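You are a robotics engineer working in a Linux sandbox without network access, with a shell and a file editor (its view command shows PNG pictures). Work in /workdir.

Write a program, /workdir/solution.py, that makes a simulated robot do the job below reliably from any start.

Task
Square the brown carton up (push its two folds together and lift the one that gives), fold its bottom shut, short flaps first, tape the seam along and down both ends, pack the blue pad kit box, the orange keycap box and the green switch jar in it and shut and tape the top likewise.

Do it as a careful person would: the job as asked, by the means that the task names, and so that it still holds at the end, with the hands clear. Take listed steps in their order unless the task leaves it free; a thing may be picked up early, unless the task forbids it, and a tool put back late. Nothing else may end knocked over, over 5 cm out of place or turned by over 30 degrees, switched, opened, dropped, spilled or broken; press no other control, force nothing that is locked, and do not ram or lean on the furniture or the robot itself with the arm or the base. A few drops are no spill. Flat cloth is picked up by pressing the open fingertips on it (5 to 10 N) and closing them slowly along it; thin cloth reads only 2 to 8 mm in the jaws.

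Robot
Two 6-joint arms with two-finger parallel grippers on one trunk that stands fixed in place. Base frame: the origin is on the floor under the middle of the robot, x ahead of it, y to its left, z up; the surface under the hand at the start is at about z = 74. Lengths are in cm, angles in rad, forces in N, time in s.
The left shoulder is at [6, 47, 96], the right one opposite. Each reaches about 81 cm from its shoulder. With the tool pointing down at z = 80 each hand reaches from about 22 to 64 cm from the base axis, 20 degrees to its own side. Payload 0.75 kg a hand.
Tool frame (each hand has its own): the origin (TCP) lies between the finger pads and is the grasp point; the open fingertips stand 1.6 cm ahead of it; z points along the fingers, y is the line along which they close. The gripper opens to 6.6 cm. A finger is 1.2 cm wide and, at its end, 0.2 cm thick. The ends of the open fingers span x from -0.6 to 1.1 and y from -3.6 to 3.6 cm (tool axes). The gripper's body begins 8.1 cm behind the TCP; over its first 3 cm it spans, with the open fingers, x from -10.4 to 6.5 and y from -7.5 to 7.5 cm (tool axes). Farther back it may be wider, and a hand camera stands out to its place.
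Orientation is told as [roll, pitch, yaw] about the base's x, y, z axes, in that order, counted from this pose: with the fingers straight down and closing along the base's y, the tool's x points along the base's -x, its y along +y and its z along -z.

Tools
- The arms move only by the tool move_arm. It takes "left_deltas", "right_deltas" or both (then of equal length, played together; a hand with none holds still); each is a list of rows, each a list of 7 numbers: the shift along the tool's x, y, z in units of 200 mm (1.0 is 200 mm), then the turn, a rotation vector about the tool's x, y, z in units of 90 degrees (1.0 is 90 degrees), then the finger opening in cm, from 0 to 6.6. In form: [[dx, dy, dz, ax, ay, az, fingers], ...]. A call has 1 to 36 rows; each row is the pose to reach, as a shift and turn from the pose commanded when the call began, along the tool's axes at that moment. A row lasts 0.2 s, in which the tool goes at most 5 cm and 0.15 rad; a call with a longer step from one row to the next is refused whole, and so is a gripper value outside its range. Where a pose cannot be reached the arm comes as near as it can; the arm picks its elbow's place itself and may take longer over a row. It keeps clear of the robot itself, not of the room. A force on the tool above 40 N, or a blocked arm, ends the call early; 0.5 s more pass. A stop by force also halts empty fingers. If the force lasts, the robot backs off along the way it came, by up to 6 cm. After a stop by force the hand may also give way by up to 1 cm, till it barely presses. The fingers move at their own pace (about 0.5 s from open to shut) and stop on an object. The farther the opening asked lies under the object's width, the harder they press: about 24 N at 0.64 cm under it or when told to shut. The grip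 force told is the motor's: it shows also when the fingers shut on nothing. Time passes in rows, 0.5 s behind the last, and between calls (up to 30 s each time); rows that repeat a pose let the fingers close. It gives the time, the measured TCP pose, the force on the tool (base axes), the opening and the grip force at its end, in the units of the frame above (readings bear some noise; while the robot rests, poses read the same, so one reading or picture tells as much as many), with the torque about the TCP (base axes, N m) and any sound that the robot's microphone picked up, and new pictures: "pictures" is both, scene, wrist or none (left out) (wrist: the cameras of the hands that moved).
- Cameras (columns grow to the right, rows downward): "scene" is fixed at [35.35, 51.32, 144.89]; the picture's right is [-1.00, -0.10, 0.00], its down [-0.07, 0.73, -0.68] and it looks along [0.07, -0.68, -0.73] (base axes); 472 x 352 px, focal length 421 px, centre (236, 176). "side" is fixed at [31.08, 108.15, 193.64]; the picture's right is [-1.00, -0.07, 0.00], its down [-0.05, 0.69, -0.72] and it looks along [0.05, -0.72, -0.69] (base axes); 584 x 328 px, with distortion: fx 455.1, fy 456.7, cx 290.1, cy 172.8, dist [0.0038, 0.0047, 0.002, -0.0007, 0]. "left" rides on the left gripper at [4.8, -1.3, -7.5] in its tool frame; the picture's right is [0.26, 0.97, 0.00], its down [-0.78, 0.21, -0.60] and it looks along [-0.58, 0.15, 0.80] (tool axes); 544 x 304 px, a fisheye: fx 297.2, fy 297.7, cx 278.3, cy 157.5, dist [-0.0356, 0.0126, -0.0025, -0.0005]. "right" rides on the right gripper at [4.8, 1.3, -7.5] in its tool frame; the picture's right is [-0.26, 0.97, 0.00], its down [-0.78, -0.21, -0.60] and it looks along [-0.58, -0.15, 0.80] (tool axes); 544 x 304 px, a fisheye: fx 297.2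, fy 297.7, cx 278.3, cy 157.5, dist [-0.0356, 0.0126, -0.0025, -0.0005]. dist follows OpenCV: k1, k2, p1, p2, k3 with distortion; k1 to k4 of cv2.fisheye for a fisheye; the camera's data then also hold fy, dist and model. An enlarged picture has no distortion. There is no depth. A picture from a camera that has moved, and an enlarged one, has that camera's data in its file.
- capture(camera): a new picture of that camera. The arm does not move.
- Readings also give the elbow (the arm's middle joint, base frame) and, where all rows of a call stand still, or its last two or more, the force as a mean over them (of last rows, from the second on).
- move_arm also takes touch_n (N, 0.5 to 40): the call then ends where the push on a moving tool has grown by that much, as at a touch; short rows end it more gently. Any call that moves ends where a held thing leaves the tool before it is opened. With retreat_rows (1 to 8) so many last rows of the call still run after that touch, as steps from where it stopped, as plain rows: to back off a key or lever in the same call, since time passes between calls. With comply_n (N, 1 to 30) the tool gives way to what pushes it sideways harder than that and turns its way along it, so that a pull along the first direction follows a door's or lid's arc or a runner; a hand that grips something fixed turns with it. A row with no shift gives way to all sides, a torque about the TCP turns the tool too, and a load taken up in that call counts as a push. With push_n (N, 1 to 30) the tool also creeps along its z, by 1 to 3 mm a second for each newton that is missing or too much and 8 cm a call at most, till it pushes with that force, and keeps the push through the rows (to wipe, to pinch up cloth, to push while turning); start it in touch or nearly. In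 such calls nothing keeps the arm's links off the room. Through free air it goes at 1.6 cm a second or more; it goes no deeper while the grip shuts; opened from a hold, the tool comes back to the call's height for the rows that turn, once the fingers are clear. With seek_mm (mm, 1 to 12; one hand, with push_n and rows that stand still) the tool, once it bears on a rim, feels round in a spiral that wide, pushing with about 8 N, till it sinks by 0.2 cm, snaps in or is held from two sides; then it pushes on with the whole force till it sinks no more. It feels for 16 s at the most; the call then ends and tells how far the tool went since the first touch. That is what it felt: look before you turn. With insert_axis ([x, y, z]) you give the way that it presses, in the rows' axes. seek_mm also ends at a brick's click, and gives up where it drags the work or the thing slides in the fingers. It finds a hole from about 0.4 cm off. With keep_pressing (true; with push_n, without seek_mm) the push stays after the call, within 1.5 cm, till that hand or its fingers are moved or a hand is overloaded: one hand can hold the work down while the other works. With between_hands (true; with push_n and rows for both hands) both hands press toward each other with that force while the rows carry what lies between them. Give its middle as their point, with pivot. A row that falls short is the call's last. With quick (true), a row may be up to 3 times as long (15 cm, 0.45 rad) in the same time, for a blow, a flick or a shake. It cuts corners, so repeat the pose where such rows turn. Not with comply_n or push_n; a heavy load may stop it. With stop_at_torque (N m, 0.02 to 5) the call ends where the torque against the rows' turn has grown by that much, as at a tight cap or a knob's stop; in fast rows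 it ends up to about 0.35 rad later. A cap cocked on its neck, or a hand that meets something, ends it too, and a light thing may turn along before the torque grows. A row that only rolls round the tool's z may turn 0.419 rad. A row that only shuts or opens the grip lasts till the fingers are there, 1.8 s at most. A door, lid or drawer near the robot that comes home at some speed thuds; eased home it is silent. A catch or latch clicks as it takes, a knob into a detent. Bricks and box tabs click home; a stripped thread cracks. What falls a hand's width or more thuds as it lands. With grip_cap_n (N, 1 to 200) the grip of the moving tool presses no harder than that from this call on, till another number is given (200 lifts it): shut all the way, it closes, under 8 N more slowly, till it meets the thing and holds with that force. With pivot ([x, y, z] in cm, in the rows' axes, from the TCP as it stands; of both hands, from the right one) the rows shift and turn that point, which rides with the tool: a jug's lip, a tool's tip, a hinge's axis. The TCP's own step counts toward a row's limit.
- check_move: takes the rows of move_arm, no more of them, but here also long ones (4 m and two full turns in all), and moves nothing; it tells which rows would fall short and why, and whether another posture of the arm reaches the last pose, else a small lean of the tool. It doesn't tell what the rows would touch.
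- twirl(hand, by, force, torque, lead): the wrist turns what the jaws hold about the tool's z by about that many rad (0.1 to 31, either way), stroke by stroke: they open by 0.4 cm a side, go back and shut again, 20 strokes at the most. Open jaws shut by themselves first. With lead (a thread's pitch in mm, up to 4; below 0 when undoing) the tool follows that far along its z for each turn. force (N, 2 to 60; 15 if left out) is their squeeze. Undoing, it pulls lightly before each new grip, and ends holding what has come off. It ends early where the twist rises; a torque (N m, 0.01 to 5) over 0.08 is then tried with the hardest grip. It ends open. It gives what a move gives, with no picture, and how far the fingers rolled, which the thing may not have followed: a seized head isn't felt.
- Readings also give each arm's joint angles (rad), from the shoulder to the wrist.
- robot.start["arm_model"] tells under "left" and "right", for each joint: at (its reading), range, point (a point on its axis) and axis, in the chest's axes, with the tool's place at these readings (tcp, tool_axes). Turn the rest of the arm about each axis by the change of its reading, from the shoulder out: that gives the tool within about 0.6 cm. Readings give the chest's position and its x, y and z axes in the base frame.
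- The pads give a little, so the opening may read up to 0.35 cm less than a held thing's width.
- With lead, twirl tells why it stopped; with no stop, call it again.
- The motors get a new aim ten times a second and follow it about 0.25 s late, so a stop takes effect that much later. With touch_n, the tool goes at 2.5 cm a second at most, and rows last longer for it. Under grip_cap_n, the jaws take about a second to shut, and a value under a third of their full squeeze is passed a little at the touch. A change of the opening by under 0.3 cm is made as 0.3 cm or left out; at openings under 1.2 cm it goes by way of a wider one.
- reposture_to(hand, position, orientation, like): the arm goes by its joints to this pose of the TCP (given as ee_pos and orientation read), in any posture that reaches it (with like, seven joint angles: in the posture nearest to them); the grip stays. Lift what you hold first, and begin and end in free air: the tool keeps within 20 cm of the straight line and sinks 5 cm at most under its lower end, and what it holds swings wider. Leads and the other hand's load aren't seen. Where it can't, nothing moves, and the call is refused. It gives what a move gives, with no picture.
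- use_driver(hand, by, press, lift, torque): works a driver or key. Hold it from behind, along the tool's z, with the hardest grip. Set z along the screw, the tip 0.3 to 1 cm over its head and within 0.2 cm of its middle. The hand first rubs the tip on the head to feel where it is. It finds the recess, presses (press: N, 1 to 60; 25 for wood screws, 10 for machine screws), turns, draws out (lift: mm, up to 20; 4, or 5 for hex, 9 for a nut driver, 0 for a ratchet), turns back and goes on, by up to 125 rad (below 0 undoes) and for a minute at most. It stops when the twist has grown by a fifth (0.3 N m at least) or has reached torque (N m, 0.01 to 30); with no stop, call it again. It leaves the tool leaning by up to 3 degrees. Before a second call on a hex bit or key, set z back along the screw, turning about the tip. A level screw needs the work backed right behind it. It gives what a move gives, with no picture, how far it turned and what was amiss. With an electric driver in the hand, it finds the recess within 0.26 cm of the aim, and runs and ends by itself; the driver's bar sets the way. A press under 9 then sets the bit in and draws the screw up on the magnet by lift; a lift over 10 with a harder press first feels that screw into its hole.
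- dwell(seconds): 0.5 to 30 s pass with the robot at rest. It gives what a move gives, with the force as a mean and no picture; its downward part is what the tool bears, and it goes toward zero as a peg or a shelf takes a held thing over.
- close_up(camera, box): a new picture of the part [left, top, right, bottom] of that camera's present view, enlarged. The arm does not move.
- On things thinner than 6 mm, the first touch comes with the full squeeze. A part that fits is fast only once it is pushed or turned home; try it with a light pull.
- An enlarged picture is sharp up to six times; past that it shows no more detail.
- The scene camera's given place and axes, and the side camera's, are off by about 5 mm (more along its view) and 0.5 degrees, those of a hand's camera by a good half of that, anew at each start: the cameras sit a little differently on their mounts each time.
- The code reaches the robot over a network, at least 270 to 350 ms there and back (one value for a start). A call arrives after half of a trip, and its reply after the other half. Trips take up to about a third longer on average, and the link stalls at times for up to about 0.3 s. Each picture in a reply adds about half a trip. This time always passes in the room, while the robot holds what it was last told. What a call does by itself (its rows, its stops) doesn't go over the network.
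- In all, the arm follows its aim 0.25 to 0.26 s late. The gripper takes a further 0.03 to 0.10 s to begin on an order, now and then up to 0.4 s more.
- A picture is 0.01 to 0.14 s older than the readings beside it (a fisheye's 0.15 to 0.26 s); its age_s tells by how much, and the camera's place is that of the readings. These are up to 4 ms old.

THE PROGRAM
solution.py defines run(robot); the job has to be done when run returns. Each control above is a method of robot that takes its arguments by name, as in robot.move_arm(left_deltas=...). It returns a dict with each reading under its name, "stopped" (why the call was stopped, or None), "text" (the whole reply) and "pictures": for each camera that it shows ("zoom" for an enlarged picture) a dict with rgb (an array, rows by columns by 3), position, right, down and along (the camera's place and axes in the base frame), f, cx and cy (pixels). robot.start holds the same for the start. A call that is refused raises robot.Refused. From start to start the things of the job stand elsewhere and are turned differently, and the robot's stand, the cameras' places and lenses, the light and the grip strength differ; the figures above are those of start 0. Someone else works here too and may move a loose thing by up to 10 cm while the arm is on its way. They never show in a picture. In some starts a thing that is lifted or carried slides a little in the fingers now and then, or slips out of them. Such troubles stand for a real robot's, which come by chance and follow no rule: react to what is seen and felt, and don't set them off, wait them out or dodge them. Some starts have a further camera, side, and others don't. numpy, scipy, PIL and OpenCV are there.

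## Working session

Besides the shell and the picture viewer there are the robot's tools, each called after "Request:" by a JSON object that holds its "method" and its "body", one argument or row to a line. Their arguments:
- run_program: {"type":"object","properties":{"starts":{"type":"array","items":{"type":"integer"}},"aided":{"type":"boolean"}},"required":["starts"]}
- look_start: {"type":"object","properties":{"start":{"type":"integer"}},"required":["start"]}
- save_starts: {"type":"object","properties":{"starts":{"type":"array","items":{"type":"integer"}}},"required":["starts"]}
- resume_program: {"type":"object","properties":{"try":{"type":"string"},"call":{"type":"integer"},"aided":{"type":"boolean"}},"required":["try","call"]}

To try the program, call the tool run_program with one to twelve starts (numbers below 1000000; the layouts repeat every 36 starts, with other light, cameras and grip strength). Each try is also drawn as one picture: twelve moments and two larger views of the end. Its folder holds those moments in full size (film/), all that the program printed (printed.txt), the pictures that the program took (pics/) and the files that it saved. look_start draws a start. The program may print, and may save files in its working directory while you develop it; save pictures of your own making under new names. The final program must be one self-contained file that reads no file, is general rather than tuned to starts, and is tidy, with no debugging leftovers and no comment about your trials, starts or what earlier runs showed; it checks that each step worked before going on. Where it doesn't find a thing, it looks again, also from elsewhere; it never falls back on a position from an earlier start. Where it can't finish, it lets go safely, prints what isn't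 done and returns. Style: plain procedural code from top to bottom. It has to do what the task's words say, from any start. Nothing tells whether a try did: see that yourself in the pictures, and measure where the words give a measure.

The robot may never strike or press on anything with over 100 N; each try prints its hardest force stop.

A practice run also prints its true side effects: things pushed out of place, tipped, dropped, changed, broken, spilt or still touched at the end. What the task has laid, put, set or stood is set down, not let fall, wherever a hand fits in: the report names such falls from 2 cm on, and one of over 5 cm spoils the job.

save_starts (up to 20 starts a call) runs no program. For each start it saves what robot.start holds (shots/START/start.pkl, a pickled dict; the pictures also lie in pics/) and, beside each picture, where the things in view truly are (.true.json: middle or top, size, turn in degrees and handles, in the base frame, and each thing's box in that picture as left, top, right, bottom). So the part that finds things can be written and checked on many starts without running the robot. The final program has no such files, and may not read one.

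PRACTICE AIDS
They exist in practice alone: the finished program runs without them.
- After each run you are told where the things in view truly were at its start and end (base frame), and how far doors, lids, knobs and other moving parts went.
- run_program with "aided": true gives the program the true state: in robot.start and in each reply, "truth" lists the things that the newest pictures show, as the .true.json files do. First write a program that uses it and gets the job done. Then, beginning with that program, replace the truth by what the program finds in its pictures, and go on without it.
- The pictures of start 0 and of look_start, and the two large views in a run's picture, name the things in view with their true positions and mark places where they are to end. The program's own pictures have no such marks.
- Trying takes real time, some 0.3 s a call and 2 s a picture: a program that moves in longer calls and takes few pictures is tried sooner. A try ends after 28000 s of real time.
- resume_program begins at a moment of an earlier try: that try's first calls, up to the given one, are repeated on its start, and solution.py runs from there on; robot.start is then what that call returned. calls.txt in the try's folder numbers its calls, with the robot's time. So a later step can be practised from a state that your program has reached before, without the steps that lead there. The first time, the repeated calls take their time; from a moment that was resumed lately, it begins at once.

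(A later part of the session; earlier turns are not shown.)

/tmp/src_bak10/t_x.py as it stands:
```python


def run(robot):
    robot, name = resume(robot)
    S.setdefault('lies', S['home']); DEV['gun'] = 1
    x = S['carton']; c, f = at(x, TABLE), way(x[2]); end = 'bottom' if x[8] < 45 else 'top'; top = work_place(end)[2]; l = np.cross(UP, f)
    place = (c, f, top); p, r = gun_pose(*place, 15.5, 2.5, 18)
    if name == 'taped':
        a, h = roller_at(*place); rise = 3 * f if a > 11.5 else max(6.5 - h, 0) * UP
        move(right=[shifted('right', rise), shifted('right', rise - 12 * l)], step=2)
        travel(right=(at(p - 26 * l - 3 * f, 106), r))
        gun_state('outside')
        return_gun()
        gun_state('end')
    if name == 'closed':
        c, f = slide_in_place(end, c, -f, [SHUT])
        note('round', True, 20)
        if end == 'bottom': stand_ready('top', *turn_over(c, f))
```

```bash
cd /workdir && sed -n 760,1074p src/c_job.py; cat src/d_main.py src/t_x.py
```

```text
        if side == 180:
            turn_gun_over(c, nose)
        elif side:
            tip_gun(c, nose, side)
        else:
            lift_gun(c, nose)
        if holding_gun():
            return
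        c, nose, side = find_gun()
    raise Failed('the tape gun is not picked up')


def lay_gun():
    """Lowers the gun, nearly level, onto its nose and lays down its handle, which turns in the fingers."""
    c, nose, _ = S['lies'] = (*S['home'], 0)
    path = gun_path(c - 1.2 * nose, nose)
    above = within_reach('right', at(path[-1][0], 102), path[-1][1])
    if travel(right=above) and holding_gun():
        reposture('right', *above)
    need(gap(pose('right'), above)[0] < 3 or not holding_gun(), 'the tape gun is not put back')
    for point in path[::-1]:
        gun_state('  lay') if DEV.get('gun') else None  #dev
        if holding_gun():
            move(right=point, step=1.5)
    fingers(5, ['right'])
    move(right=shifted('right', 9 * UP))


def return_gun():
    """Puts the gun back, anew if it has slipped and come to lie elsewhere."""
    for last in (False, False, True):
        if holding_gun():
            lay_gun()
        (c, nose, side), (home, direction) = find_gun(), S['home']
        log('   gun off home', (c - home)[:2], round(wrap(heading(nose) - heading(direction))))  #dev
        if last or (np.linalg.norm(c - home) < 3.5 and nose @ direction > cos(20) and not side):
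            return
        take_gun()


def sight_side(c, f, top):
    """The left camera sees the held gun and the carton from the side, until the roller is where it is thought to be. Tells whether it is."""
    l = np.cross(UP, f)
    for ahead in (2, 4, 0, 6, 3):
        go_clear(left=look_pose('left', at(c, top + 14) + ahead * f + 32 * l, at(c, top + 3) + 10 * f))
        settle(['right'])
        (p, r), (roller, gun) = pose('right'), S['gun']
        view, known = onto_side(*look('left'), standing(S['carton']))
        (seen, seen_axes), share = see_from_side(view, p + r @ roller, r @ gun, f)
        told_held(f'side {known:.2f}', seen, seen_axes, share, c, f, top)  #dev
        if known > 0.5 and share > 0.45:
            S['gun'] = (r.T @ (seen - p), r.T @ seen_axes)
            roll((c, f, top), [(15, 1.5, 18)], 1)
            if np.linalg.norm(np.cross(seen - p - r @ roller, l)) < 1.2:
                return True
    return False


def sight_front(c, f, top, widest, bias=(0, 0)):
    """The left camera sees the held gun along the seam: that tells how far it is off the seam and tilted."""
    l, (p, r), (roller, gun) = np.cross(UP, f), pose('right'), S['gun']
    view = onto_seam(*look('left'), c, f, top)
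    (seen, seen_axes), share = see_from_front(view, p + r @ roller, r @ gun, f, np.arange(-widest, widest + 1.0))
    told_held('front', seen, seen_axes, share, c, f, top)  #dev
    r, tilt = S['aim']['right'][1], np.degrees(np.arcsin(seen_axes[2, 2])) - bias[1]
    S['gun'] = (roller + r.T @ l * ((seen - c) @ l - bias[0]), r.T @ turn(f, -tilt) @ r @ gun)


def hold_seam(c, f, top):
    """The left hand's open fingers press both long flaps shut near the robot; tells whether neither flap has got between them."""
    r = axes(tan(25) * f - UP, -f)
    spot = at(c, top) + max(-6.5, (S['edge'] + 1.5 - c[0]) / f[0]) * f + 0.3 * np.cross(UP, f)
    travel(left=tip(spot + 9 * UP, r, OPEN))
    settle(['left'])
    move(left=[tip(spot + 5 * UP, r, OPEN), tip(spot + UP, r, OPEN), tip(spot - 0.6 * UP, r, 4)], step=1)
    move(left=tip(spot - 1.5 * UP, r, 4), step=0.5)
    st('hold', ['left'])  #dev
    return held_up('left') < 2


def hold_beside(c, f, top):
    """The left hand makes way for the gun and, leaning in from the left, presses its shut fingers on the flap."""
    l = np.cross(UP, f)
    r, spot = axes(tan(10) * f - l - UP, -f), at(c, top) + 2 * f + 6 * l
    way_there = vec((-8, 2, 4), (0, 1, 3), (0, 0, 1), (0, 0.4, -1.1)) @ np.array([f, l, UP])
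    move(left=[shifted('left', 3.5 * UP)] + [tip(spot + p, r, 0) for p in way_there], step=1.5)


def roll(place, steps, step):
    return move(right=[gun_pose(*place, *s) for s in steps], step=step, spin=0.05)


def rub_far_wall(place):
    """Rolls down and up the far wall, harder and to either side until the tape has been heard to run."""
    start = S['rips']
    for a, across in ((8.7, 0.8), (8, 0.8), (7.6, -0.2), (7.2, 1.9)):
        roll(place, [(14.5, -1.5, 7, across)], 1)
        before = S['rips']  #dev
        roll(place, [(a, -1.5, 7, across)], 0.5)
        pressed = S['rips']  #dev
        roll(place, [(a, -5.8, 7, across)], 0.3)
        gun_note('wall', *place); down = S['rips']  #dev
        roll(place, [(a, -0.5, 7, across)], 0.3)
        log('     rips', a, across, pressed - before, down - pressed, S['rips'] - down)  #dev
        if S['rips'] - start > 2 or not holding_gun():
            break


def climb_corner(place):
    """Rolls over the far corner; tells whether the roller rests on top."""
    for a, h in ((9.9, 2.3), (9.0, 3.4), (8.0, 4.5)):
        roll(place, [(a + 0.1, h - 1.2, 12, 0.3), (a + 0.4, h, 12), (a, h - 0.4, 12), (a, -0.8, 12), (min(a, 8.5) - 0.3, -1.0, 10)], 0.25)
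        gun_note('on', *place)  #dev
        if roller_at(*place)[0] < 11.5 and roller_at(*place)[1] > 0:
            return holding_gun()
    return False


def roll_along(place, end):
    """Rolls along the seam to this station; tells whether the roller got there on top."""
    roll(place, [(min(roller_at(*place)[0], 8.5) - 0.2, -1.0, 10), (end, -1.0, 10)], 0.5)
    gun_note('along', *place)  #dev
    a, h = roller_at(*place)
    return holding_gun() and a < end + 3.5 and h > -0.3


def lay_strip(place, line):
    """With the flaps held shut: sights the gun onto the seam and rolls it up the far wall and along the top."""
    for widest in (6, 3):
        settle(['right'])
        sight_front(*place, widest)
        roll(place, [(15, 1.5, 18)], 1)
    gun_note('hover', *place); mark('hover')  #dev
    rub_far_wall(line)
    if holding_gun() and climb_corner(line):
        sight_front(*place, 4, (-0.2, -2))
        if roll_along(line, 2.5):
            hold_beside(*place)
            roll_along(line, -9)


def tape(c, f, top, across):
    """Brings the gun in from the right, sights it, lays one strip and takes it away again."""
    l = np.cross(UP, f)
    place, line = (c, f, top), (c + across * l, f, top)
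    p, r = gun_pose(*place, 15.5, 2.5, 18)
    outside = (at(p - 26 * l - 3 * f, 106), r)
    travel(right=outside)
    move(right=[(p - 14 * l, r), (p, r)])
    if holding_gun() and sight_side(*place):
        if hold_seam(*line):
            lay_strip(place, line)
        move(left=[shifted('left', -4 * S['aim']['left'][1][:, 2]), shifted('left', 5 * l + 8 * UP)], step=1)
        mark('taped')  #dev
    a, h = roller_at(*place)
    rise = 3 * f if a > 11.5 else max(6.5 - h, 0) * UP
    move(right=[shifted('right', rise), shifted('right', rise - 12 * l)], step=2)
    travel(right=outside)


def untaped(c, f, top, views):
    """Looks at both ends of the carton too, and names the stretches that lack tape."""
    l, x = np.cross(UP, f), np.r_[S['carton'][:4], SHUT, S['carton'][8]]
    go_clear(left=look_pose('left', at(c, top + 12) - 22 * f + 17 * l, at(c, top - 2) - 10 * f),
             right=look_pose('right', at(c, top + 13) + 19 * f - 19 * l, at(c, top - 2) + 10 * f))
    close = [onto_carton(view, standing(x)) for view in look(*HANDS)]
    marks = tape_marks(close, x)
    marks[1] = np.convolve(tape_marks(views[:2] + close, x)[1], (0.5, 0.5), 'valid')
    log('   marks', ' | '.join(' '.join('%d' % (100 * v) for v in m) for m in marks))  #dev
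    return [name for name, mark in zip(('far end', 'seam', 'near end'), marks) if mark.min() < 0.07]


def tape_end(end, c, f, top, flaps):
    """Lays a strip from either end, turning the carton round in between, and more as long as a stretch has not stuck; gives the carton's place."""
    missing, states = ['seam'], [flaps]
    for across in (0, 0, 0.4, -0.4, 0, 0.4, -0.4):
        if 'near end' in missing and 'far end' not in missing:
            f = -f
        c, f = slide_in_place(end, c, f, states)
        mark('ready')  #dev
        rest('left')
        take_gun()
        tape(c, f, top, across)
        return_gun()
        c, f, flaps, views = find_standing(c, f, top, *([SHUT, CREASED] if 'seam' in missing else [SHUT]))
        shut = min(flaps[2:]) > 80
        missing, states = (untaped(c, f, top, views), [SHUT]) if shut else (['seam'], [flaps])
        note('closed', True, 14); log('missing', missing); mark('closed')  #dev
        if not missing:
            break
    need(shut, f'the {end} is not taped')
    S['flaws'] += [f"the {end}'s {name} is not wholly taped" for name in missing]
    return c, f


# ---------------------------------------------------------------- shutting an end, turning the carton over

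def astray(c, f, goal, g):
    """By how many degrees the standing carton has to be turned, if it is not where it should be; else None."""
    yaw = wrap(heading(g) - heading(f))
    log('placed?', (c - goal)[:2], round(-yaw))  #dev
    return yaw if np.linalg.norm(c - goal) > 2 or abs(yaw) > 6 else None


def slide_in_place(end, c, f, states):
    """Slides and turns the carton, its upper flaps folded, by two fingertips at opposite corners; gives where it then stands."""
    goal, g, top = work_place(end)
    for _ in range(7):
        yaw = astray(c, f, goal, g)
        if yaw is None:
            break
        steps = 1 + abs(yaw) // 66
        to = goal if steps == 1 else vec(max(goal[0], S['edge'] + 10), goal[1], TABLE)
        corner = max((vec(i, j, 0) for i in (-7.5, 7.5) for j in (-5, 5)), key=lambda p: (turn(UP, heading(f) + yaw / steps / 2) @ p)[1])
        need(np.linalg.norm(c - goal) < 14, 'the carton has got out of reach')
        drag(c, f, to, yaw / steps + np.clip(yaw, -3, 3), {h: SIDE[h] * corner for h in HANDS}, top, 9, 0.6)
        c, f, *_ = find_standing(to, turn(UP, yaw / steps) @ f, top, *states)
    return c, f


def stand_ready(end, c, f, flaps):
    """Sees that the open carton stands on its work place."""
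    goal, g, top = work_place(end)
    for _ in range(3):
        yaw = astray(c, f, goal, g)
        if yaw is None:
            break
        turned = turn(UP, np.clip(yaw, -40, 40)) @ f
        shift_carton(c, f, top, goal, turned)
        c, f, flaps, _ = find_standing(goal, turned, top, UPRIGHT)
    return c, f, top, flaps


def erect(c, u, goal):
    """Squares the carton and stands it bottom up on its work place, anew if it has fallen over."""
    for last in (False, False, True):
        c, u, angle = square(c, u, goal)
        rest('left')
        stand_up(c, u, angle)
        mark('standing')  #dev
        try:
            return stand_ready('bottom', *find_standing(*work_place('bottom'), UPRIGHT)[:3])
        except Failed:
            need(not last, 'the carton is not stood up')
            u = None


def shut_end(end, c, f, top, flaps):
    """Folds the upper flaps, short ones first; gives the carton's place and flap angles."""
    packed = end == 'top'
    most, least_rest = ({'left': 133, 'right': 149}, vec(70, 80)) if packed else (both(155), vec(83, 83))
    for _ in range(3):
        fold_shorts(c, f, top, flaps[:2], most)
        c, f, flaps, _ = find_standing(c, f, top, np.r_[85, 85, flaps[2:]])
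        mark('shorts')  #dev
        if all(flaps[:2] > least_rest):
            break
    need(min(flaps[:2]) > 65, f'the short {end} flaps are not folded')
    for _ in range(4):
        if max(flaps[2:]) > 36:
            fold_last_long(c, f, top, flaps[2:])
        elif packed or min(flaps[:2]) < 80:
            fold_longs_in_turn(c, f, top, flaps[2:])
        else:
            fold_longs(c, f, top, flaps[2:])
        c, f, flaps, _ = find_standing(c, f, top, np.r_[np.minimum(flaps[:2], 89), 50, 50])
        mark('longs')  #dev
        if min(flaps[2:]) > 36:
            break
    need(min(flaps[2:]) > 33, f'the long {end} flaps are not folded')
    return c, f, top, flaps


def flip(c, f):
    """Takes the carton firmly between the fingertips of both hands by its long walls and turns it over."""
    grip = FLAP + 2.3
    height = WALL + FLAP + BOARD - grip
    place, g, _ = work_place('top')
    place, g = vec(max(place[0], S['edge'] + 9.5), place[1] - 0.3, TABLE), turn(UP, 2) @ g
    via = vec(max(37.5, place[0]), -4, TABLE)

    def hands(p, z, f, out, roll):
        l = np.cross(UP, f)
        return {h: tip(at(p, TABLE + z) + SIDE[h] * (WIDTH / 2 + BOARD + out) * l, turn(l, roll + FLIP_ROLL[h]) @ axes(-SIDE[h] * l, -f), 3) for h in HANDS}

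    def play(steps, step):
        path = [hands(*s) for s in steps]
        return move(**{h: [p[h] for p in path] for h in HANDS}, step=step, spin=0.09)

    travel(**hands(c, 22, f, 4, 0))
    play([(c, grip, f, 2.5, 0)], 2)
    settle()
    play([(c, grip, f, -1.2, 0)], 0.5)
    kept_apart = sum(SIDE[h] * (pose(h)[0] - S['aim'][h][0]) @ np.cross(UP, f) for h in HANDS)
    out = -1.2 - max(3.3 - kept_apart, 0) / 2
    play([(c, grip, f, out, 0)], 0.5)
    st('squeeze'); note('squeeze')  #dev
    play([(c, grip + 2, f, out, 0)] + [(via, 21, way(-12), out, a) for a in range(0, 181, 30)] + [(place, height + 4, g, out, 180)], 1.5)
    st('turned'); note('turned')  #dev
    bear_down(HANDS, 0.4, 4.5)
    st('down'); note('down')  #dev
    height = np.mean([pose(h)[0][2] for h in HANDS]) - TABLE
    play([(place, height, g, 2.5, 180), (place, 24, g, 4, 180)], 2)


def turn_over(c, f):
    """Turns the carton until its taped end no longer shows; gives its place and flap angles."""
    for _ in range(3):
        flip(*slide_in_place('bottom', c, f, [SHUT]))
        c, f, flaps, views = find_standing(*work_place('top'), UPRIGHT)
        log('   still taped?', np.median(tape_marks(views[:2], np.r_[S['carton'][:4], SHUT, 0])[1]))  #dev
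        if np.median(tape_marks(views[:2], np.r_[S['carton'][:4], SHUT, 0])[1]) < 0.25:
            return c, f, flaps
        c, f, *_ = find_standing(c, f, work_place('bottom')[2], SHUT)
    raise Failed('the carton is not turned over')


# ---------------------------------------------------------------- the job

def job():
    c, u = survey()
    goal = squaring_place(*S['home'])
    rest('right')
    clear_room(work_room(c, u, goal), outline(c, u, -11, 26, -13, 13))
    mark('cleared')  #dev
    c, f = tape_end('bottom', *shut_end('bottom', *erect(c, u, goal)))
    c, f, top, _ = stand_ready('top', *turn_over(c, f))
    mark('flipped')  #dev
    spread_longs(c, f, top)
    mark('spread')  #dev
    c, f, flaps = pack(c, f, top)
    tape_end('top', *shut_end('top', c, f, top, flaps))


def let_go():
    """Puts the tape gun back, sets down whatever else a hand still holds, and takes both hands clear."""
    try:
        if 'gun' in S and holding_gun():
            return_gun()
    except Failed as trouble:
        S['flaws'].append(str(trouble))
    for h in HANDS:
        if S['grip'][h] == 0 and opening(h) > 0.2:
            bear_down([h], 0.5, 30)
            fingers(OPEN, [h], grip_cap_n=200)
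    rest(*HANDS)


def run(robot):
    robot = start(robot)  #dev
    #final begin(robot)
    try:
        job()
    except Exception as trouble:
        import traceback; isinstance(trouble, Failed) or log('CRASH', traceback.format_exc()[-900:])  #dev
        S['flaws'].append(f'{trouble}, and the steps after that are not done')
    let_go()
    log('END', S['flaws'])  #dev
    print('Not done: ' + '; '.join(S['flaws']) if S['flaws'] else 'The carton is packed, shut and taped.')


def run(robot):
    robot = start(robot)
    n = int(os.getcwd().split('start')[-1]); rng = np.random.default_rng(n)
    try:
        survey(); rest('left')
        for k in range(3):
            take_gun()
            place = work_place('top'); c, f, top = place; l = np.cross(UP, f)
            p, r = gun_pose(*place, 15.5, 2.5, 18)
            outside = (at(p - 26 * l - 3 * f, 106), r)
            travel(right=outside)
            home = gun_path(S['home'][0], S['home'][1])[-1]
            t = rng.uniform(0.0, 0.7) if k == 0 else 0
            p, r = blend(outside, (at(home[0], 102), home[1]), t)
            if k: p, r = vec(rng.uniform(36, 44), rng.uniform(-60, -52), 101), turn(f, (0, 14, rng.uniform(-5, 8))[k]) @ r
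            travel(right=within_reach('right', p, r))
            fingers(5, ['right']); wait(2)
            g = things(('right', 'side', 'scene')).get('red tape gun'); log('DROPPED', k, round(t, 2), g and (g['centre'], g['yaw'], g['tilt']))
            mark('dropped')
            return_gun()
    except Exception as trouble:
        import traceback; log('FAILED', trouble if isinstance(trouble, Failed) else traceback.format_exc()[-900:])
```

```bash
cd /workdir && cat src/b_find.py
```

```text
# ---------------------------------------------------------------- finding things

BROWN = ['brown'] * 12


def calibrated(view):
    return corrected(view, view['error'])


def edginess(view, parts, colours):
    """How much of the parts' contours lies on edges of the picture."""
    off, sure = match_edges(view, contours(view, parts), colours, 4)
    return 10 * grain(view, parts) * np.sum(sure * np.exp(-(off / 2.5) ** 2) - 0.12)


def agreement(views, parts, colours):
    """How well the parts explain the pictures: by the area of their colour that they cover and by their edges."""
    return sum(np.sum(((2 * v[colours[0]] - 1) * v['clear'])[cover(v, parts) > 0]) * grain(v, parts) ** 2 + edginess(v, parts, colours) for v in views)


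def best_fit(views, model, colours, fits):
    return max(fits, key=lambda found: agreement(list(map(corrected, views, found[2])), model(found[0]), colours))


def best_place(views, parts, colour, reach):
    """How well the parts cover patches of this colour in all views, at their best shift over the table by up to reach cm; and that shift."""
    z, n, scores = np.vstack(parts)[:, 2].mean(), int(2 * reach), 0
    for view in views:
        shadows = [2 * on_plane(view, project(view, part), z)[:, :2].clip(-99, 149) for part in parts]
        low = np.floor(np.vstack(shadows).min(0)) - 4
        size = (np.vstack(shadows).max(0) - low + 5).astype(int)
        inside = np.zeros(size[::-1], np.float32)
        for shadow in shadows:
            cv2.fillConvexPoly(inside, cv2.convexHull(np.round(shadow - low).astype(np.int32)), 1)
        cells = np.stack(np.meshgrid(*((low[k] + np.arange(-n, size[k] + n)) / 2 for k in (0, 1)), z), -1)[:, :, 0]
        shows = sample((2 * view[colour] - 1) * view['clear'], project(view, cells))
        scores += cv2.matchTemplate(shows, 1.7 * inside - 0.7 * cv2.dilate(inside, np.ones((7, 7))), cv2.TM_CCORR)
    return scores.max(), (vec(*np.unravel_index(scores.argmax(), scores.shape)[::-1]) - n) / 2


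def locate(views, model, colours, guesses, spread, search, tries=1):
    """Fits the model from the most promising guesses; gives the best fit."""
    placed = [(*best_place(list(map(calibrated, views)), model(x), colours[0], search), x) for x in guesses]
    starts = [np.r_[x[:2] + shift, x[2:]] for _, shift, x in sorted(placed, key=lambda p: -p[0])[:tries]]
    return best_fit(views, model, colours, [fit(views, model, colours, x, spread, min(search, 5)) for x in starts])


def learn(views, errors):
    """Keeps what a good fit has shown of the errors of the hands' cameras."""
    for view, error in zip(views, errors):
        name = view['name']
        if name in HANDS:
            known = S['doubt'][name][0] < 2
            S['error'][name] = (S['error'][name] + (0.3 if known else 1) * (error - S['error'][name])) * vec(1, 1, 1, 0, 0, 0)
            S['doubt'][name] = vec(1.3, 1.3, 1.3, 0.4, 0.4, 0.4)


def see_tube(views, c, yaws, search):
    fits = [locate(views, lying, BROWN, [np.r_[c[:2], yaw, angle] for yaw in yaws], vec(8, 8, 12, 25), search) for angle in (2, 15, 30, 45, 65, 90, 110)]
    return best_fit(views, lying, BROWN, fits)


def flap_angle(views, x, k):
    """The angle at which flap k best explains the pictures: by its free edge, by its outline, and by being bright where it faces up."""
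    angles = np.arange(-60, 140 if k < 6 else 96, 3.0)
    others = [part for i, part in enumerate(standing(x)) if i != k and not (k > 5 and i in (4, 5) and x[i] > 60)]
    flaps = np.array([standing(np.r_[x[:k], angle, x[k + 1:]])[k] for angle in angles])[:, :, None, None]
    hinge, side, length, thick = flaps[:, 0], *(flaps[:, i] - flaps[:, 0] for i in (4, 2, 1))
    grid = hinge + thick / 2 + np.linspace(0.06, 0.94, 12)[:, None, None] * side + vec(0.15, 0.35, 0.55, 0.75, 0.9, 1)[:, None] * length
    score = np.zeros(len(angles))
    for view in views:
        pixels, rays = project(view, grid), grid - view['place']
        seen = (sample(view['clear'], pixels) > 0.9) & ~hidden(view, grid, others)
        facing = np.sum(thick * rays, -1) / np.linalg.norm(rays, axis=-1) / BOARD
        brown, lit = sample(view['brown'], pixels), ramp(sample(view['light'], pixels), -0.75, -0.45)
        shade = abs(lit - ramp(-np.sign(facing) * thick[..., 2] / BOARD, 0.1, 0.45))
        face = np.where(sample(cover(view, others), pixels), 0.4 * (brown - 1), 2 * brown - 1) - 0.6 * shade * brown
        across = (pixels[:, -1, -1] - pixels[:, 0, -1])[:, None, None, ::-1] * (1, -1)
        line = np.log(sample(view['rgb'], pixels[:, :, -1:] + across / np.linalg.norm(across, axis=-1, keepdims=True) * np.arange(-3, 4)[:, None]) + 8)
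        step = np.linalg.norm(line[:, :, 2:] - line[:, :, :-2], axis=-1) * vec(0.6, 0.9, 1, 0.9, 0.6)
        score += np.sum((face * seen * abs(facing))[..., :-1], (1, 2)) * 0.4 + np.sum((ramp(step.max(-1), 0.04, 0.3) - 0.35) * seen[..., -1], 1)
    return angles[score.argmax()]


def see_standing(views, c, f, flaps, below, search):
    """The standing carton with the angles of its upper flaps; the short ones only while the long ones leave them in sight."""
    guesses = [np.r_[c[:2], heading(f) + yaw, 90 + shear, flaps, below] for yaw in range(-21, 22, 7) for shear in (0, -9)]
    loose = min(flaps) < 90
    x, share, errors = locate(views, standing, BROWN, guesses, np.r_[5, 5, 10, 5, [4 * loose] * 4, 0], search)
    for _ in range(3 * loose):
        before = x.copy()
        for k in (6, 7, 4, 5):
            if k > 5 or max(x[6:8]) < 25:
                x[k] = flap_angle(list(map(corrected, views, errors)), x, k)
        changed = abs(x - before).max() > 8
        x, share, errors = fit(views, standing, BROWN, x, vec(5, 5, 10, 5, 2, 2, 2, 2, 0), 0, errors, 2 * (changed or share < 0.6))
        if not changed:
            break
    return x, share, errors


def shows_inside(views, c, f, name):
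    """Whether a thing's colour shows in the open carton, more vividly than shaded card does."""
    l = np.cross(UP, f)
    floor, mouth = (block(at(c, TABLE + z) - LENGTH / 2 * f - WIDTH / 2 * l, LENGTH * f, WIDTH * l, height * UP) for z, height in ((1, 6), (WALL, 0.5)))
    areas = [np.sum((v[name.split()[0]] > 0.6) * (abs(cv2.blur(v['a'], (3, 3)) - 0.08) > 0.34) * cover(v, [floor]) * cover(v, [mouth]) * v['clear'])
             * grain(v, [floor]) ** 2 for v in views]
    log('     inside', name[:4], np.array(areas))  #dev
    return max(areas) > 3


def onto_carton(view, carton):
    """A close view of the shut carton, corrected by the carton's edges."""
    view = view | dict(doubt=vec(4, 4, 4, 1, 1, 1))
    starts = [view['error'] + vec(x, y, 0, 0, 0, 0) for x in (-5, 0, 5) for y in (-8, -4, 0, 4, 8)]
    fits = [fit([view], lambda x: carton, BROWN, np.zeros(1), np.zeros(1), 0, start) for start in starts]
    return corrected(view, best_fit([view], lambda x: carton, BROWN, fits)[2][0])


def tape_marks(views, x):
    """How clearly tape shows, in the best view, at stations down the far end, along the seam and down the near end."""
    parts, f, l = standing(x), way(x[2]), way(x[2] + 90)
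    top, end, wall = at(x, np.vstack(parts)[:, 2].max()), (LENGTH / 2 + BOARD + 0.1) * f, way(x[2] + x[3])
    down = np.arange(1.3, 4.4, 1)[:, None] * UP
    across = vec(-4.6, -4, -3.4, -1.6, -1.2, -0.8, 0.8, 1.2, 1.6, 3.4, 4, 4.6)[:, None]
    marks = []
    for stations, side in ((top + end - down, wall), (top + np.linspace(10.2, -10.2, 25)[:, None] * f, l), (top - end - down, wall)):
        grid, best = stations[:, None] + across * side, np.zeros(len(stations))
        for view in views:
            pixels = project(view, grid)
            seen = np.all((sample(view['seen'], pixels) > 0.9) & ~hidden(view, grid, parts), 1)
            tints = sample(cv2.blur(np.dstack([view[k] for k in ('light', 'a', 'b')]), (5, 5)), pixels).reshape(-1, 4, 3, 3).mean(2)
            for level in np.moveaxis(tints @ vec((1, 2, 0), (0, 1, 1)).T, -1, 0):
                best = np.maximum(best, seen * np.minimum(level[:, 1] - level[:, 0], level[:, 2] - level[:, 3]))
        marks.append(best)
    return marks


def patches(view, colour, z, smallest, largest):
    """The places, at this height, of the patches of a colour whose area lies between these bounds."""
    view = calibrated(view)
    outlines = [on_plane(view, blob[:, 0].astype(float), z)[:, :2].astype(np.float32) for blob in blobs(view[colour] * view['seen'])]
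    spots = [vec(*cv2.minAreaRect(c)[0]) for c in outlines if smallest < cv2.contourArea(c) < largest]
    return [p for p in spots if 15 < p[0] < 75 and abs(p[1]) < 75]


def filled(views, parts, colour):
    """How much of the parts is in sight, in square cm, and the share of it that has their colour."""
    weights = [cover(v, parts) * v['clear'] * grain(v, parts) ** 2 for v in views]
    area = sum(w.sum() for w in weights)
    return area, sum((w * v[colour]).sum() for w, v in zip(weights, views)) / (area + 1e-6)


def item_model(size):
    length, width, height = size
    if length == width:
        return lambda x: [drum(at(x, TABLE + height - LID / 2), LID * UP, width / 2)]
    return lambda x: [block(at(x, TABLE) - (length * way(x[2]) + width * way(x[2] + 90)) / 2, length * way(x[2]), width * way(x[2] + 90), height * UP)]


def see_item(view, name, spots, yaws, sizes, search):
    """The best fit of a thing near one of these spots: its place, direction and size as it lies; None if there is no good one."""
    colour, fits = name.split()[0], []
    for size in sizes:
        model, boxy = item_model(size), size[0] > size[1]
        for p in spots:
            guesses = [np.r_[p[:2], yaw] for yaw in (yaws if boxy else [0])]
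            x, share, errors = locate([view], model, [colour], guesses, vec(20, 20, 20 * boxy), search)
            seen = [corrected(view, errors[0])]
            area, full = filled(seen, model(x), colour)
            log('     item', name[:4], size, x, round(share, 2), round(area), round(full, 2), round(agreement(seen, model(x), [colour]))) if DEV.get('v') else None  #dev
            if share > 0.5 and full > 0.55 and area > 0.3 * size[0] * size[1]:
                fits.append((share * area * full, at(x, TABLE), way(x[2]), size))
    return max(fits, key=lambda f: f[0])[1:] if fits else None


def spot_item(view, name):
    length, width, height = ITEMS[name]
    spots = [p for p in patches(view, name.split()[0], TABLE + height * 0.8, 0.3 * length * width, 3 * length * width) if p[1] > -25]
    sizes = [(length, width, height)] + [(length, height, width)] * (length > width)
    return see_item(view, name, spots, range(0, 180, 15), sizes, 2)


def lying_gun(x, side=0):
    """The tape gun as it lies on its plate (side 0) or on its other face (180), or stands on edge (90, -90)."""
    r = turn(UP, x[2]) @ turn(way(90), {90: -6, -90: -20}.get(side, 0)) @ turn(way(0), side)
    parts = held_gun(r @ GUN_ROLLER, r)
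    shift = at(x, TABLE - np.vstack(parts)[:, 2].min())
    return [part + shift for part in parts]


def see_gun(view, guesses, search, side=0, close=False):
    """The best fit of the gun that lies on this side, from close by of its handle alone: its merit, place, direction and side; None if it is poor."""
    def model(x):
        return [lying_gun(x, side)[k] for k in ([5] if close else [5, 2, 4])]

    x, share, errors = locate([view], model, ['red'] if close else ['gun'] * 3, guesses, vec(20, 20, 20), search, 2)
    view, parts = corrected(view, errors[0]), lying_gun(x, side)
    area, full = filled([view], parts[5:], 'red')
    shown = cover(view, model(x) + parts[1:2]) > cover(view, parts[3:4]) * (side == 180)
    merit = np.sum((2 * view['gun'] - 1) * view['clear'] * shown) * grain(view, parts) ** 2 + edginess(view, parts, ['any'] * 5 + ['red'])
    log('     gun', side, x, round(share, 2), round(area), round(full, 2), round(merit)) if DEV.get('v') else None  #dev
    return (merit, at(x, TABLE), way(x[2]), side) if share > 0.4 and full > 0.7 and area > 12 else None


def spot_gun(view):
    """The gun's place, its direction and the side that it lies on."""
    guesses, fits = [np.r_[p, yaw] for p in patches(view, 'red', TABLE + 5, 15, 120) for yaw in range(-180, 180, 10)], []
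    for side in (0, 180, 90, -90):
        if guesses and all(found[0] < 195 for found in fits):
            fits += filter(None, [see_gun(view, guesses, 9, side)])
    return max(fits, key=lambda found: found[0])[1:] if fits else None


def bare_table(views):
    """A map, two cells to the cm, of where some view shows nothing but the table's top for a cm around."""
    cells = np.stack(np.meshgrid(np.arange(200) / 2, np.arange(300) / 2 - 75, TABLE, indexing='ij'), -1)[:, :, 0]
    bare = np.zeros((200, 300), np.uint8)
    for view in map(calibrated, views):
        rough = cv2.morphologyEx(view['light'], cv2.MORPH_GRADIENT, np.ones((3, 3)))
        plain = view['seen'] * (np.hypot(view['a'], view['b']) < 0.11) * (view['light'] > -0.65) * (rough < 0.12)
        bare |= cv2.erode((sample(cv2.erode(plain.astype(np.float32), np.ones((2, 2))), project(view, cells)) > 0.9).astype(np.uint8), np.ones((3, 3)))
    return cv2.morphologyEx(bare, cv2.MORPH_OPEN, np.ones((3, 3)))


def table_edge(bare):
    return np.percentile(np.argmax(np.r_[bare[24:80, 50:230], np.ones((1, 180))], 0), 15) / 2 + 11.3


def held_gun(roller, r):
    """The roller, the run of tape up to the roll, the roll and the side plate."""
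    def slab(corners, z0, z1):
        return roller + np.array([vec(x, y, z) - GUN_ROLLER for x, y in corners for z in (z0, z1)]) @ r.T

    return [drum(roller, 4.9 * r[:, 2], 1.1), slab([(13.1, -5.5), (13.2, -5.5), (8.3, 3.5), (8.4, 3.5)], -2.4, 2.4),
            drum(roller + r @ (GUN_ROLL - GUN_ROLLER), 4.8 * r[:, 2], 5.45),
            slab([(-3.8, -3.1), (-3.8, 2.5), (6.7, 2.5), (14.4, -4.7), (14, -5.6)], -2.85, -2.55),
            drum(roller + r @ (GUN_ROLL - GUN_ROLLER), 4.95 * r[:, 2], 3.9), slab([(x, y) for x in (-15.3, -2.6) for y in (-2.75, -0.7)], -1.65, 1.65)]


def onto_seam(view, c, f, top):
    """The view from just above the shut carton, corrected by the carton's edges and by its seam, bare or taped."""
    l, middle = np.cross(UP, f), at(c, top)
    box = [block(middle - LENGTH / 2 * f - 7.85 * l, LENGTH * f, 15.7 * l, -WALL * UP)]
    view = corrected(view, fit([view | dict(doubt=vec(2.5, 2.5, 2.5, 0.3, 0.3, 0.2))], lambda x: box, BROWN, np.zeros(1), np.zeros(1))[2][0])
    near, far, a = np.meshgrid(np.arange(-2.5, 2.5, 0.05), np.arange(-2.5, 2.5, 0.1), np.arange(-10, 10, 0.4))
    line = middle + a[..., None] * f + (near + (far - near) * (a + 10) / 20)[..., None] * l
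    groove = ramp(cv2.morphologyEx(view['light'], cv2.MORPH_BLACKHAT, np.ones((13, 13))), 0.04, 0.6) * view['seen']
    score = sample(groove, project(view, line)) - 0.004 * (near ** 2 + far ** 2)
    for side in (-l, l):
        inner, outer = (project(view, line + k * side) for k in (2.25, 2.55))
        score += 0.5 * ramp(sample(view['b'], inner) - sample(view['b'], outer), 0.04, 0.3) * sample(view['clear'], inner) * sample(view['clear'], outer)
    best = np.unravel_index(score.sum(2).argmax(), score.shape[:2])
    m = turn(UP, -np.degrees((far[best][0] - near[best][0]) / 20))
    return view | dict(place=middle + m @ (view['place'] - middle - (near[best][0] + far[best][0]) / 2 * l), axes=m @ view['axes'],
                       error=np.zeros(6), doubt=np.zeros(6), clear=view['seen'])


def swung(roller, r, f, x):
    """The held gun's roller and axes after a shift and after turns about the grip, sideways and along the seam."""
    l, grip = np.cross(UP, f), roller + r @ (GUN_GRIP - GUN_ROLLER)
    m = turn(f, x[3]) @ turn(l, x[4])
    return grip + m @ (roller - grip) + x[0] * f + x[1] * l + x[2] * UP, m @ r


def edge_maps(view):
    """For each of eight directions, how sharply the picture changes along it."""
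    gx, gy = (cv2.Sobel(np.log(view['rgb'] + 30), cv2.CV_32F, k, 1 - k) for k in (1, 0))
    return np.array([ramp(np.linalg.norm(gx * cos(a) + gy * sin(a), axis=2), 0.15, 1) - 0.2 for a in np.arange(8) * 22.5]) * view['clear']


def slide(maps, layers, pixels, reach):
    """The sum of these layers of the maps at these pixels, for every second shift by up to reach pixels."""
    down, right = np.mgrid[-reach:reach + 1:2, -reach:reach + 1:2][..., None] + pixels.T[::-1, None, None].astype(int)
    return maps[layers, down.clip(0, maps.shape[1] - 1), right.clip(0, maps.shape[2] - 1)].sum(2)


def onto_side(view, carton):
    """The view of the carton's left side, corrected by the carton's edges; and the share of them that was found."""
    view = view | dict(doubt=vec(4, 4, 4, 1.3, 0.7, 0.7), clear=view['seen'])
    edges, wall, flap = ['any'] * 12, carton[2], carton[6]
    hinge = flap[1] + np.linspace(0.1, 0.9, 20)[:, None] * (flap[5] - flap[1])

    def merit(found):
        v = corrected(view, found[2][0])
        above, below = (project(v, hinge + 0.9 * unit(side)) for side in (flap[3] - flap[1], wall[1] - wall[3]))
        shade = ramp(sample(v['light'], above) - sample(v['light'], below), 0, 0.3) * sample(v['brown'], above) * sample(v['seen'], below)
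        return (1 + found[1]) * edginess(v, carton, edges) + 60 * shade.mean()

    def settled(start):
        return fit([view], lambda x: carton, edges, np.zeros(1), np.zeros(1), 0, start, 1.6)

    best = max((settled(view['error'] + vec(x, y, 0, 0, 0, 0)) for x in (-4, 0, 4) for y in range(-8, 9, 2)), key=merit)
    _, share, errors = max([best] + [settled(best[2][0] + np.r_[0, 0, 0, 1.5 * way(a)]) for a in range(0, 360, 60)], key=merit)
    return corrected(view, errors[0]) | dict(error=np.zeros(6), doubt=np.zeros(6)), share


def see_from_side(view, roller, r, f):
    """Where the held gun is, by a view of its side; it may have swung in the fingers."""
    def model(x):
        return held_gun(*swung(roller, r, f, x))

    colours, edges, red, starts = ['any'] * 4 + ['red'] * 2, edge_maps(view), (view['red'] - 0.3) * view['clear'], []
    for x in [vec(0, 0, 0, swing, lean) for swing in range(-16, 17, 4) for lean in np.arange(-10, 10.1, 2.5)]:
        parts = model(x)
        points, spots = contours(view, parts), 4 * np.argwhere(cover(view, parts[4:], 0.25) > cover(view, parts[3:4], 0.25))[:, ::-1] + 1
        scores = slide(edges, np.round(heading(points['normal'].T) / 22.5).astype(int) % 8, points['pixels'], 40) + 0.3 * slide(red[None], 0, spots, 40)
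        shift = 2 * vec(*np.unravel_index(scores.argmax(), scores.shape)[::-1]) - 40
        x[:3] = np.array([f, np.cross(UP, f), UP]) @ view['axes'][:, :2] @ shift * grain(view, parts)
        starts.append((scores.max(), x))
    fits = [fit([view], model, colours, x, vec(0.7, 1.2, 0.7, 4, 3), 0, None, 0.8) for _, x in sorted(starts, key=lambda start: -start[0])[:4]]
    x, share, _ = max(fits, key=lambda found: edginess(view, model(found[0]), colours))
    return swung(roller, r, f, x), share


def see_from_front(view, roller, r, f, swings):
    """Where the held gun is, by a view along the seam; it may have swung sideways in the fingers by these angles."""
    def model(x):
        return held_gun(*swung(roller, r, f, x))[:4]

    colours = ['tape'] * 4
    x = max((vec(0, 0, h, swing, 0) for swing in swings for h in (-0.5, 0, 0.5)), key=lambda x: agreement([view], model(x), colours))
    x, share, _ = fit([view], model, colours, x, vec(0.4, 1, 0.6, 3, 1.5), 0, None, 0.9)
    return swung(roller, r, f, x), share
```

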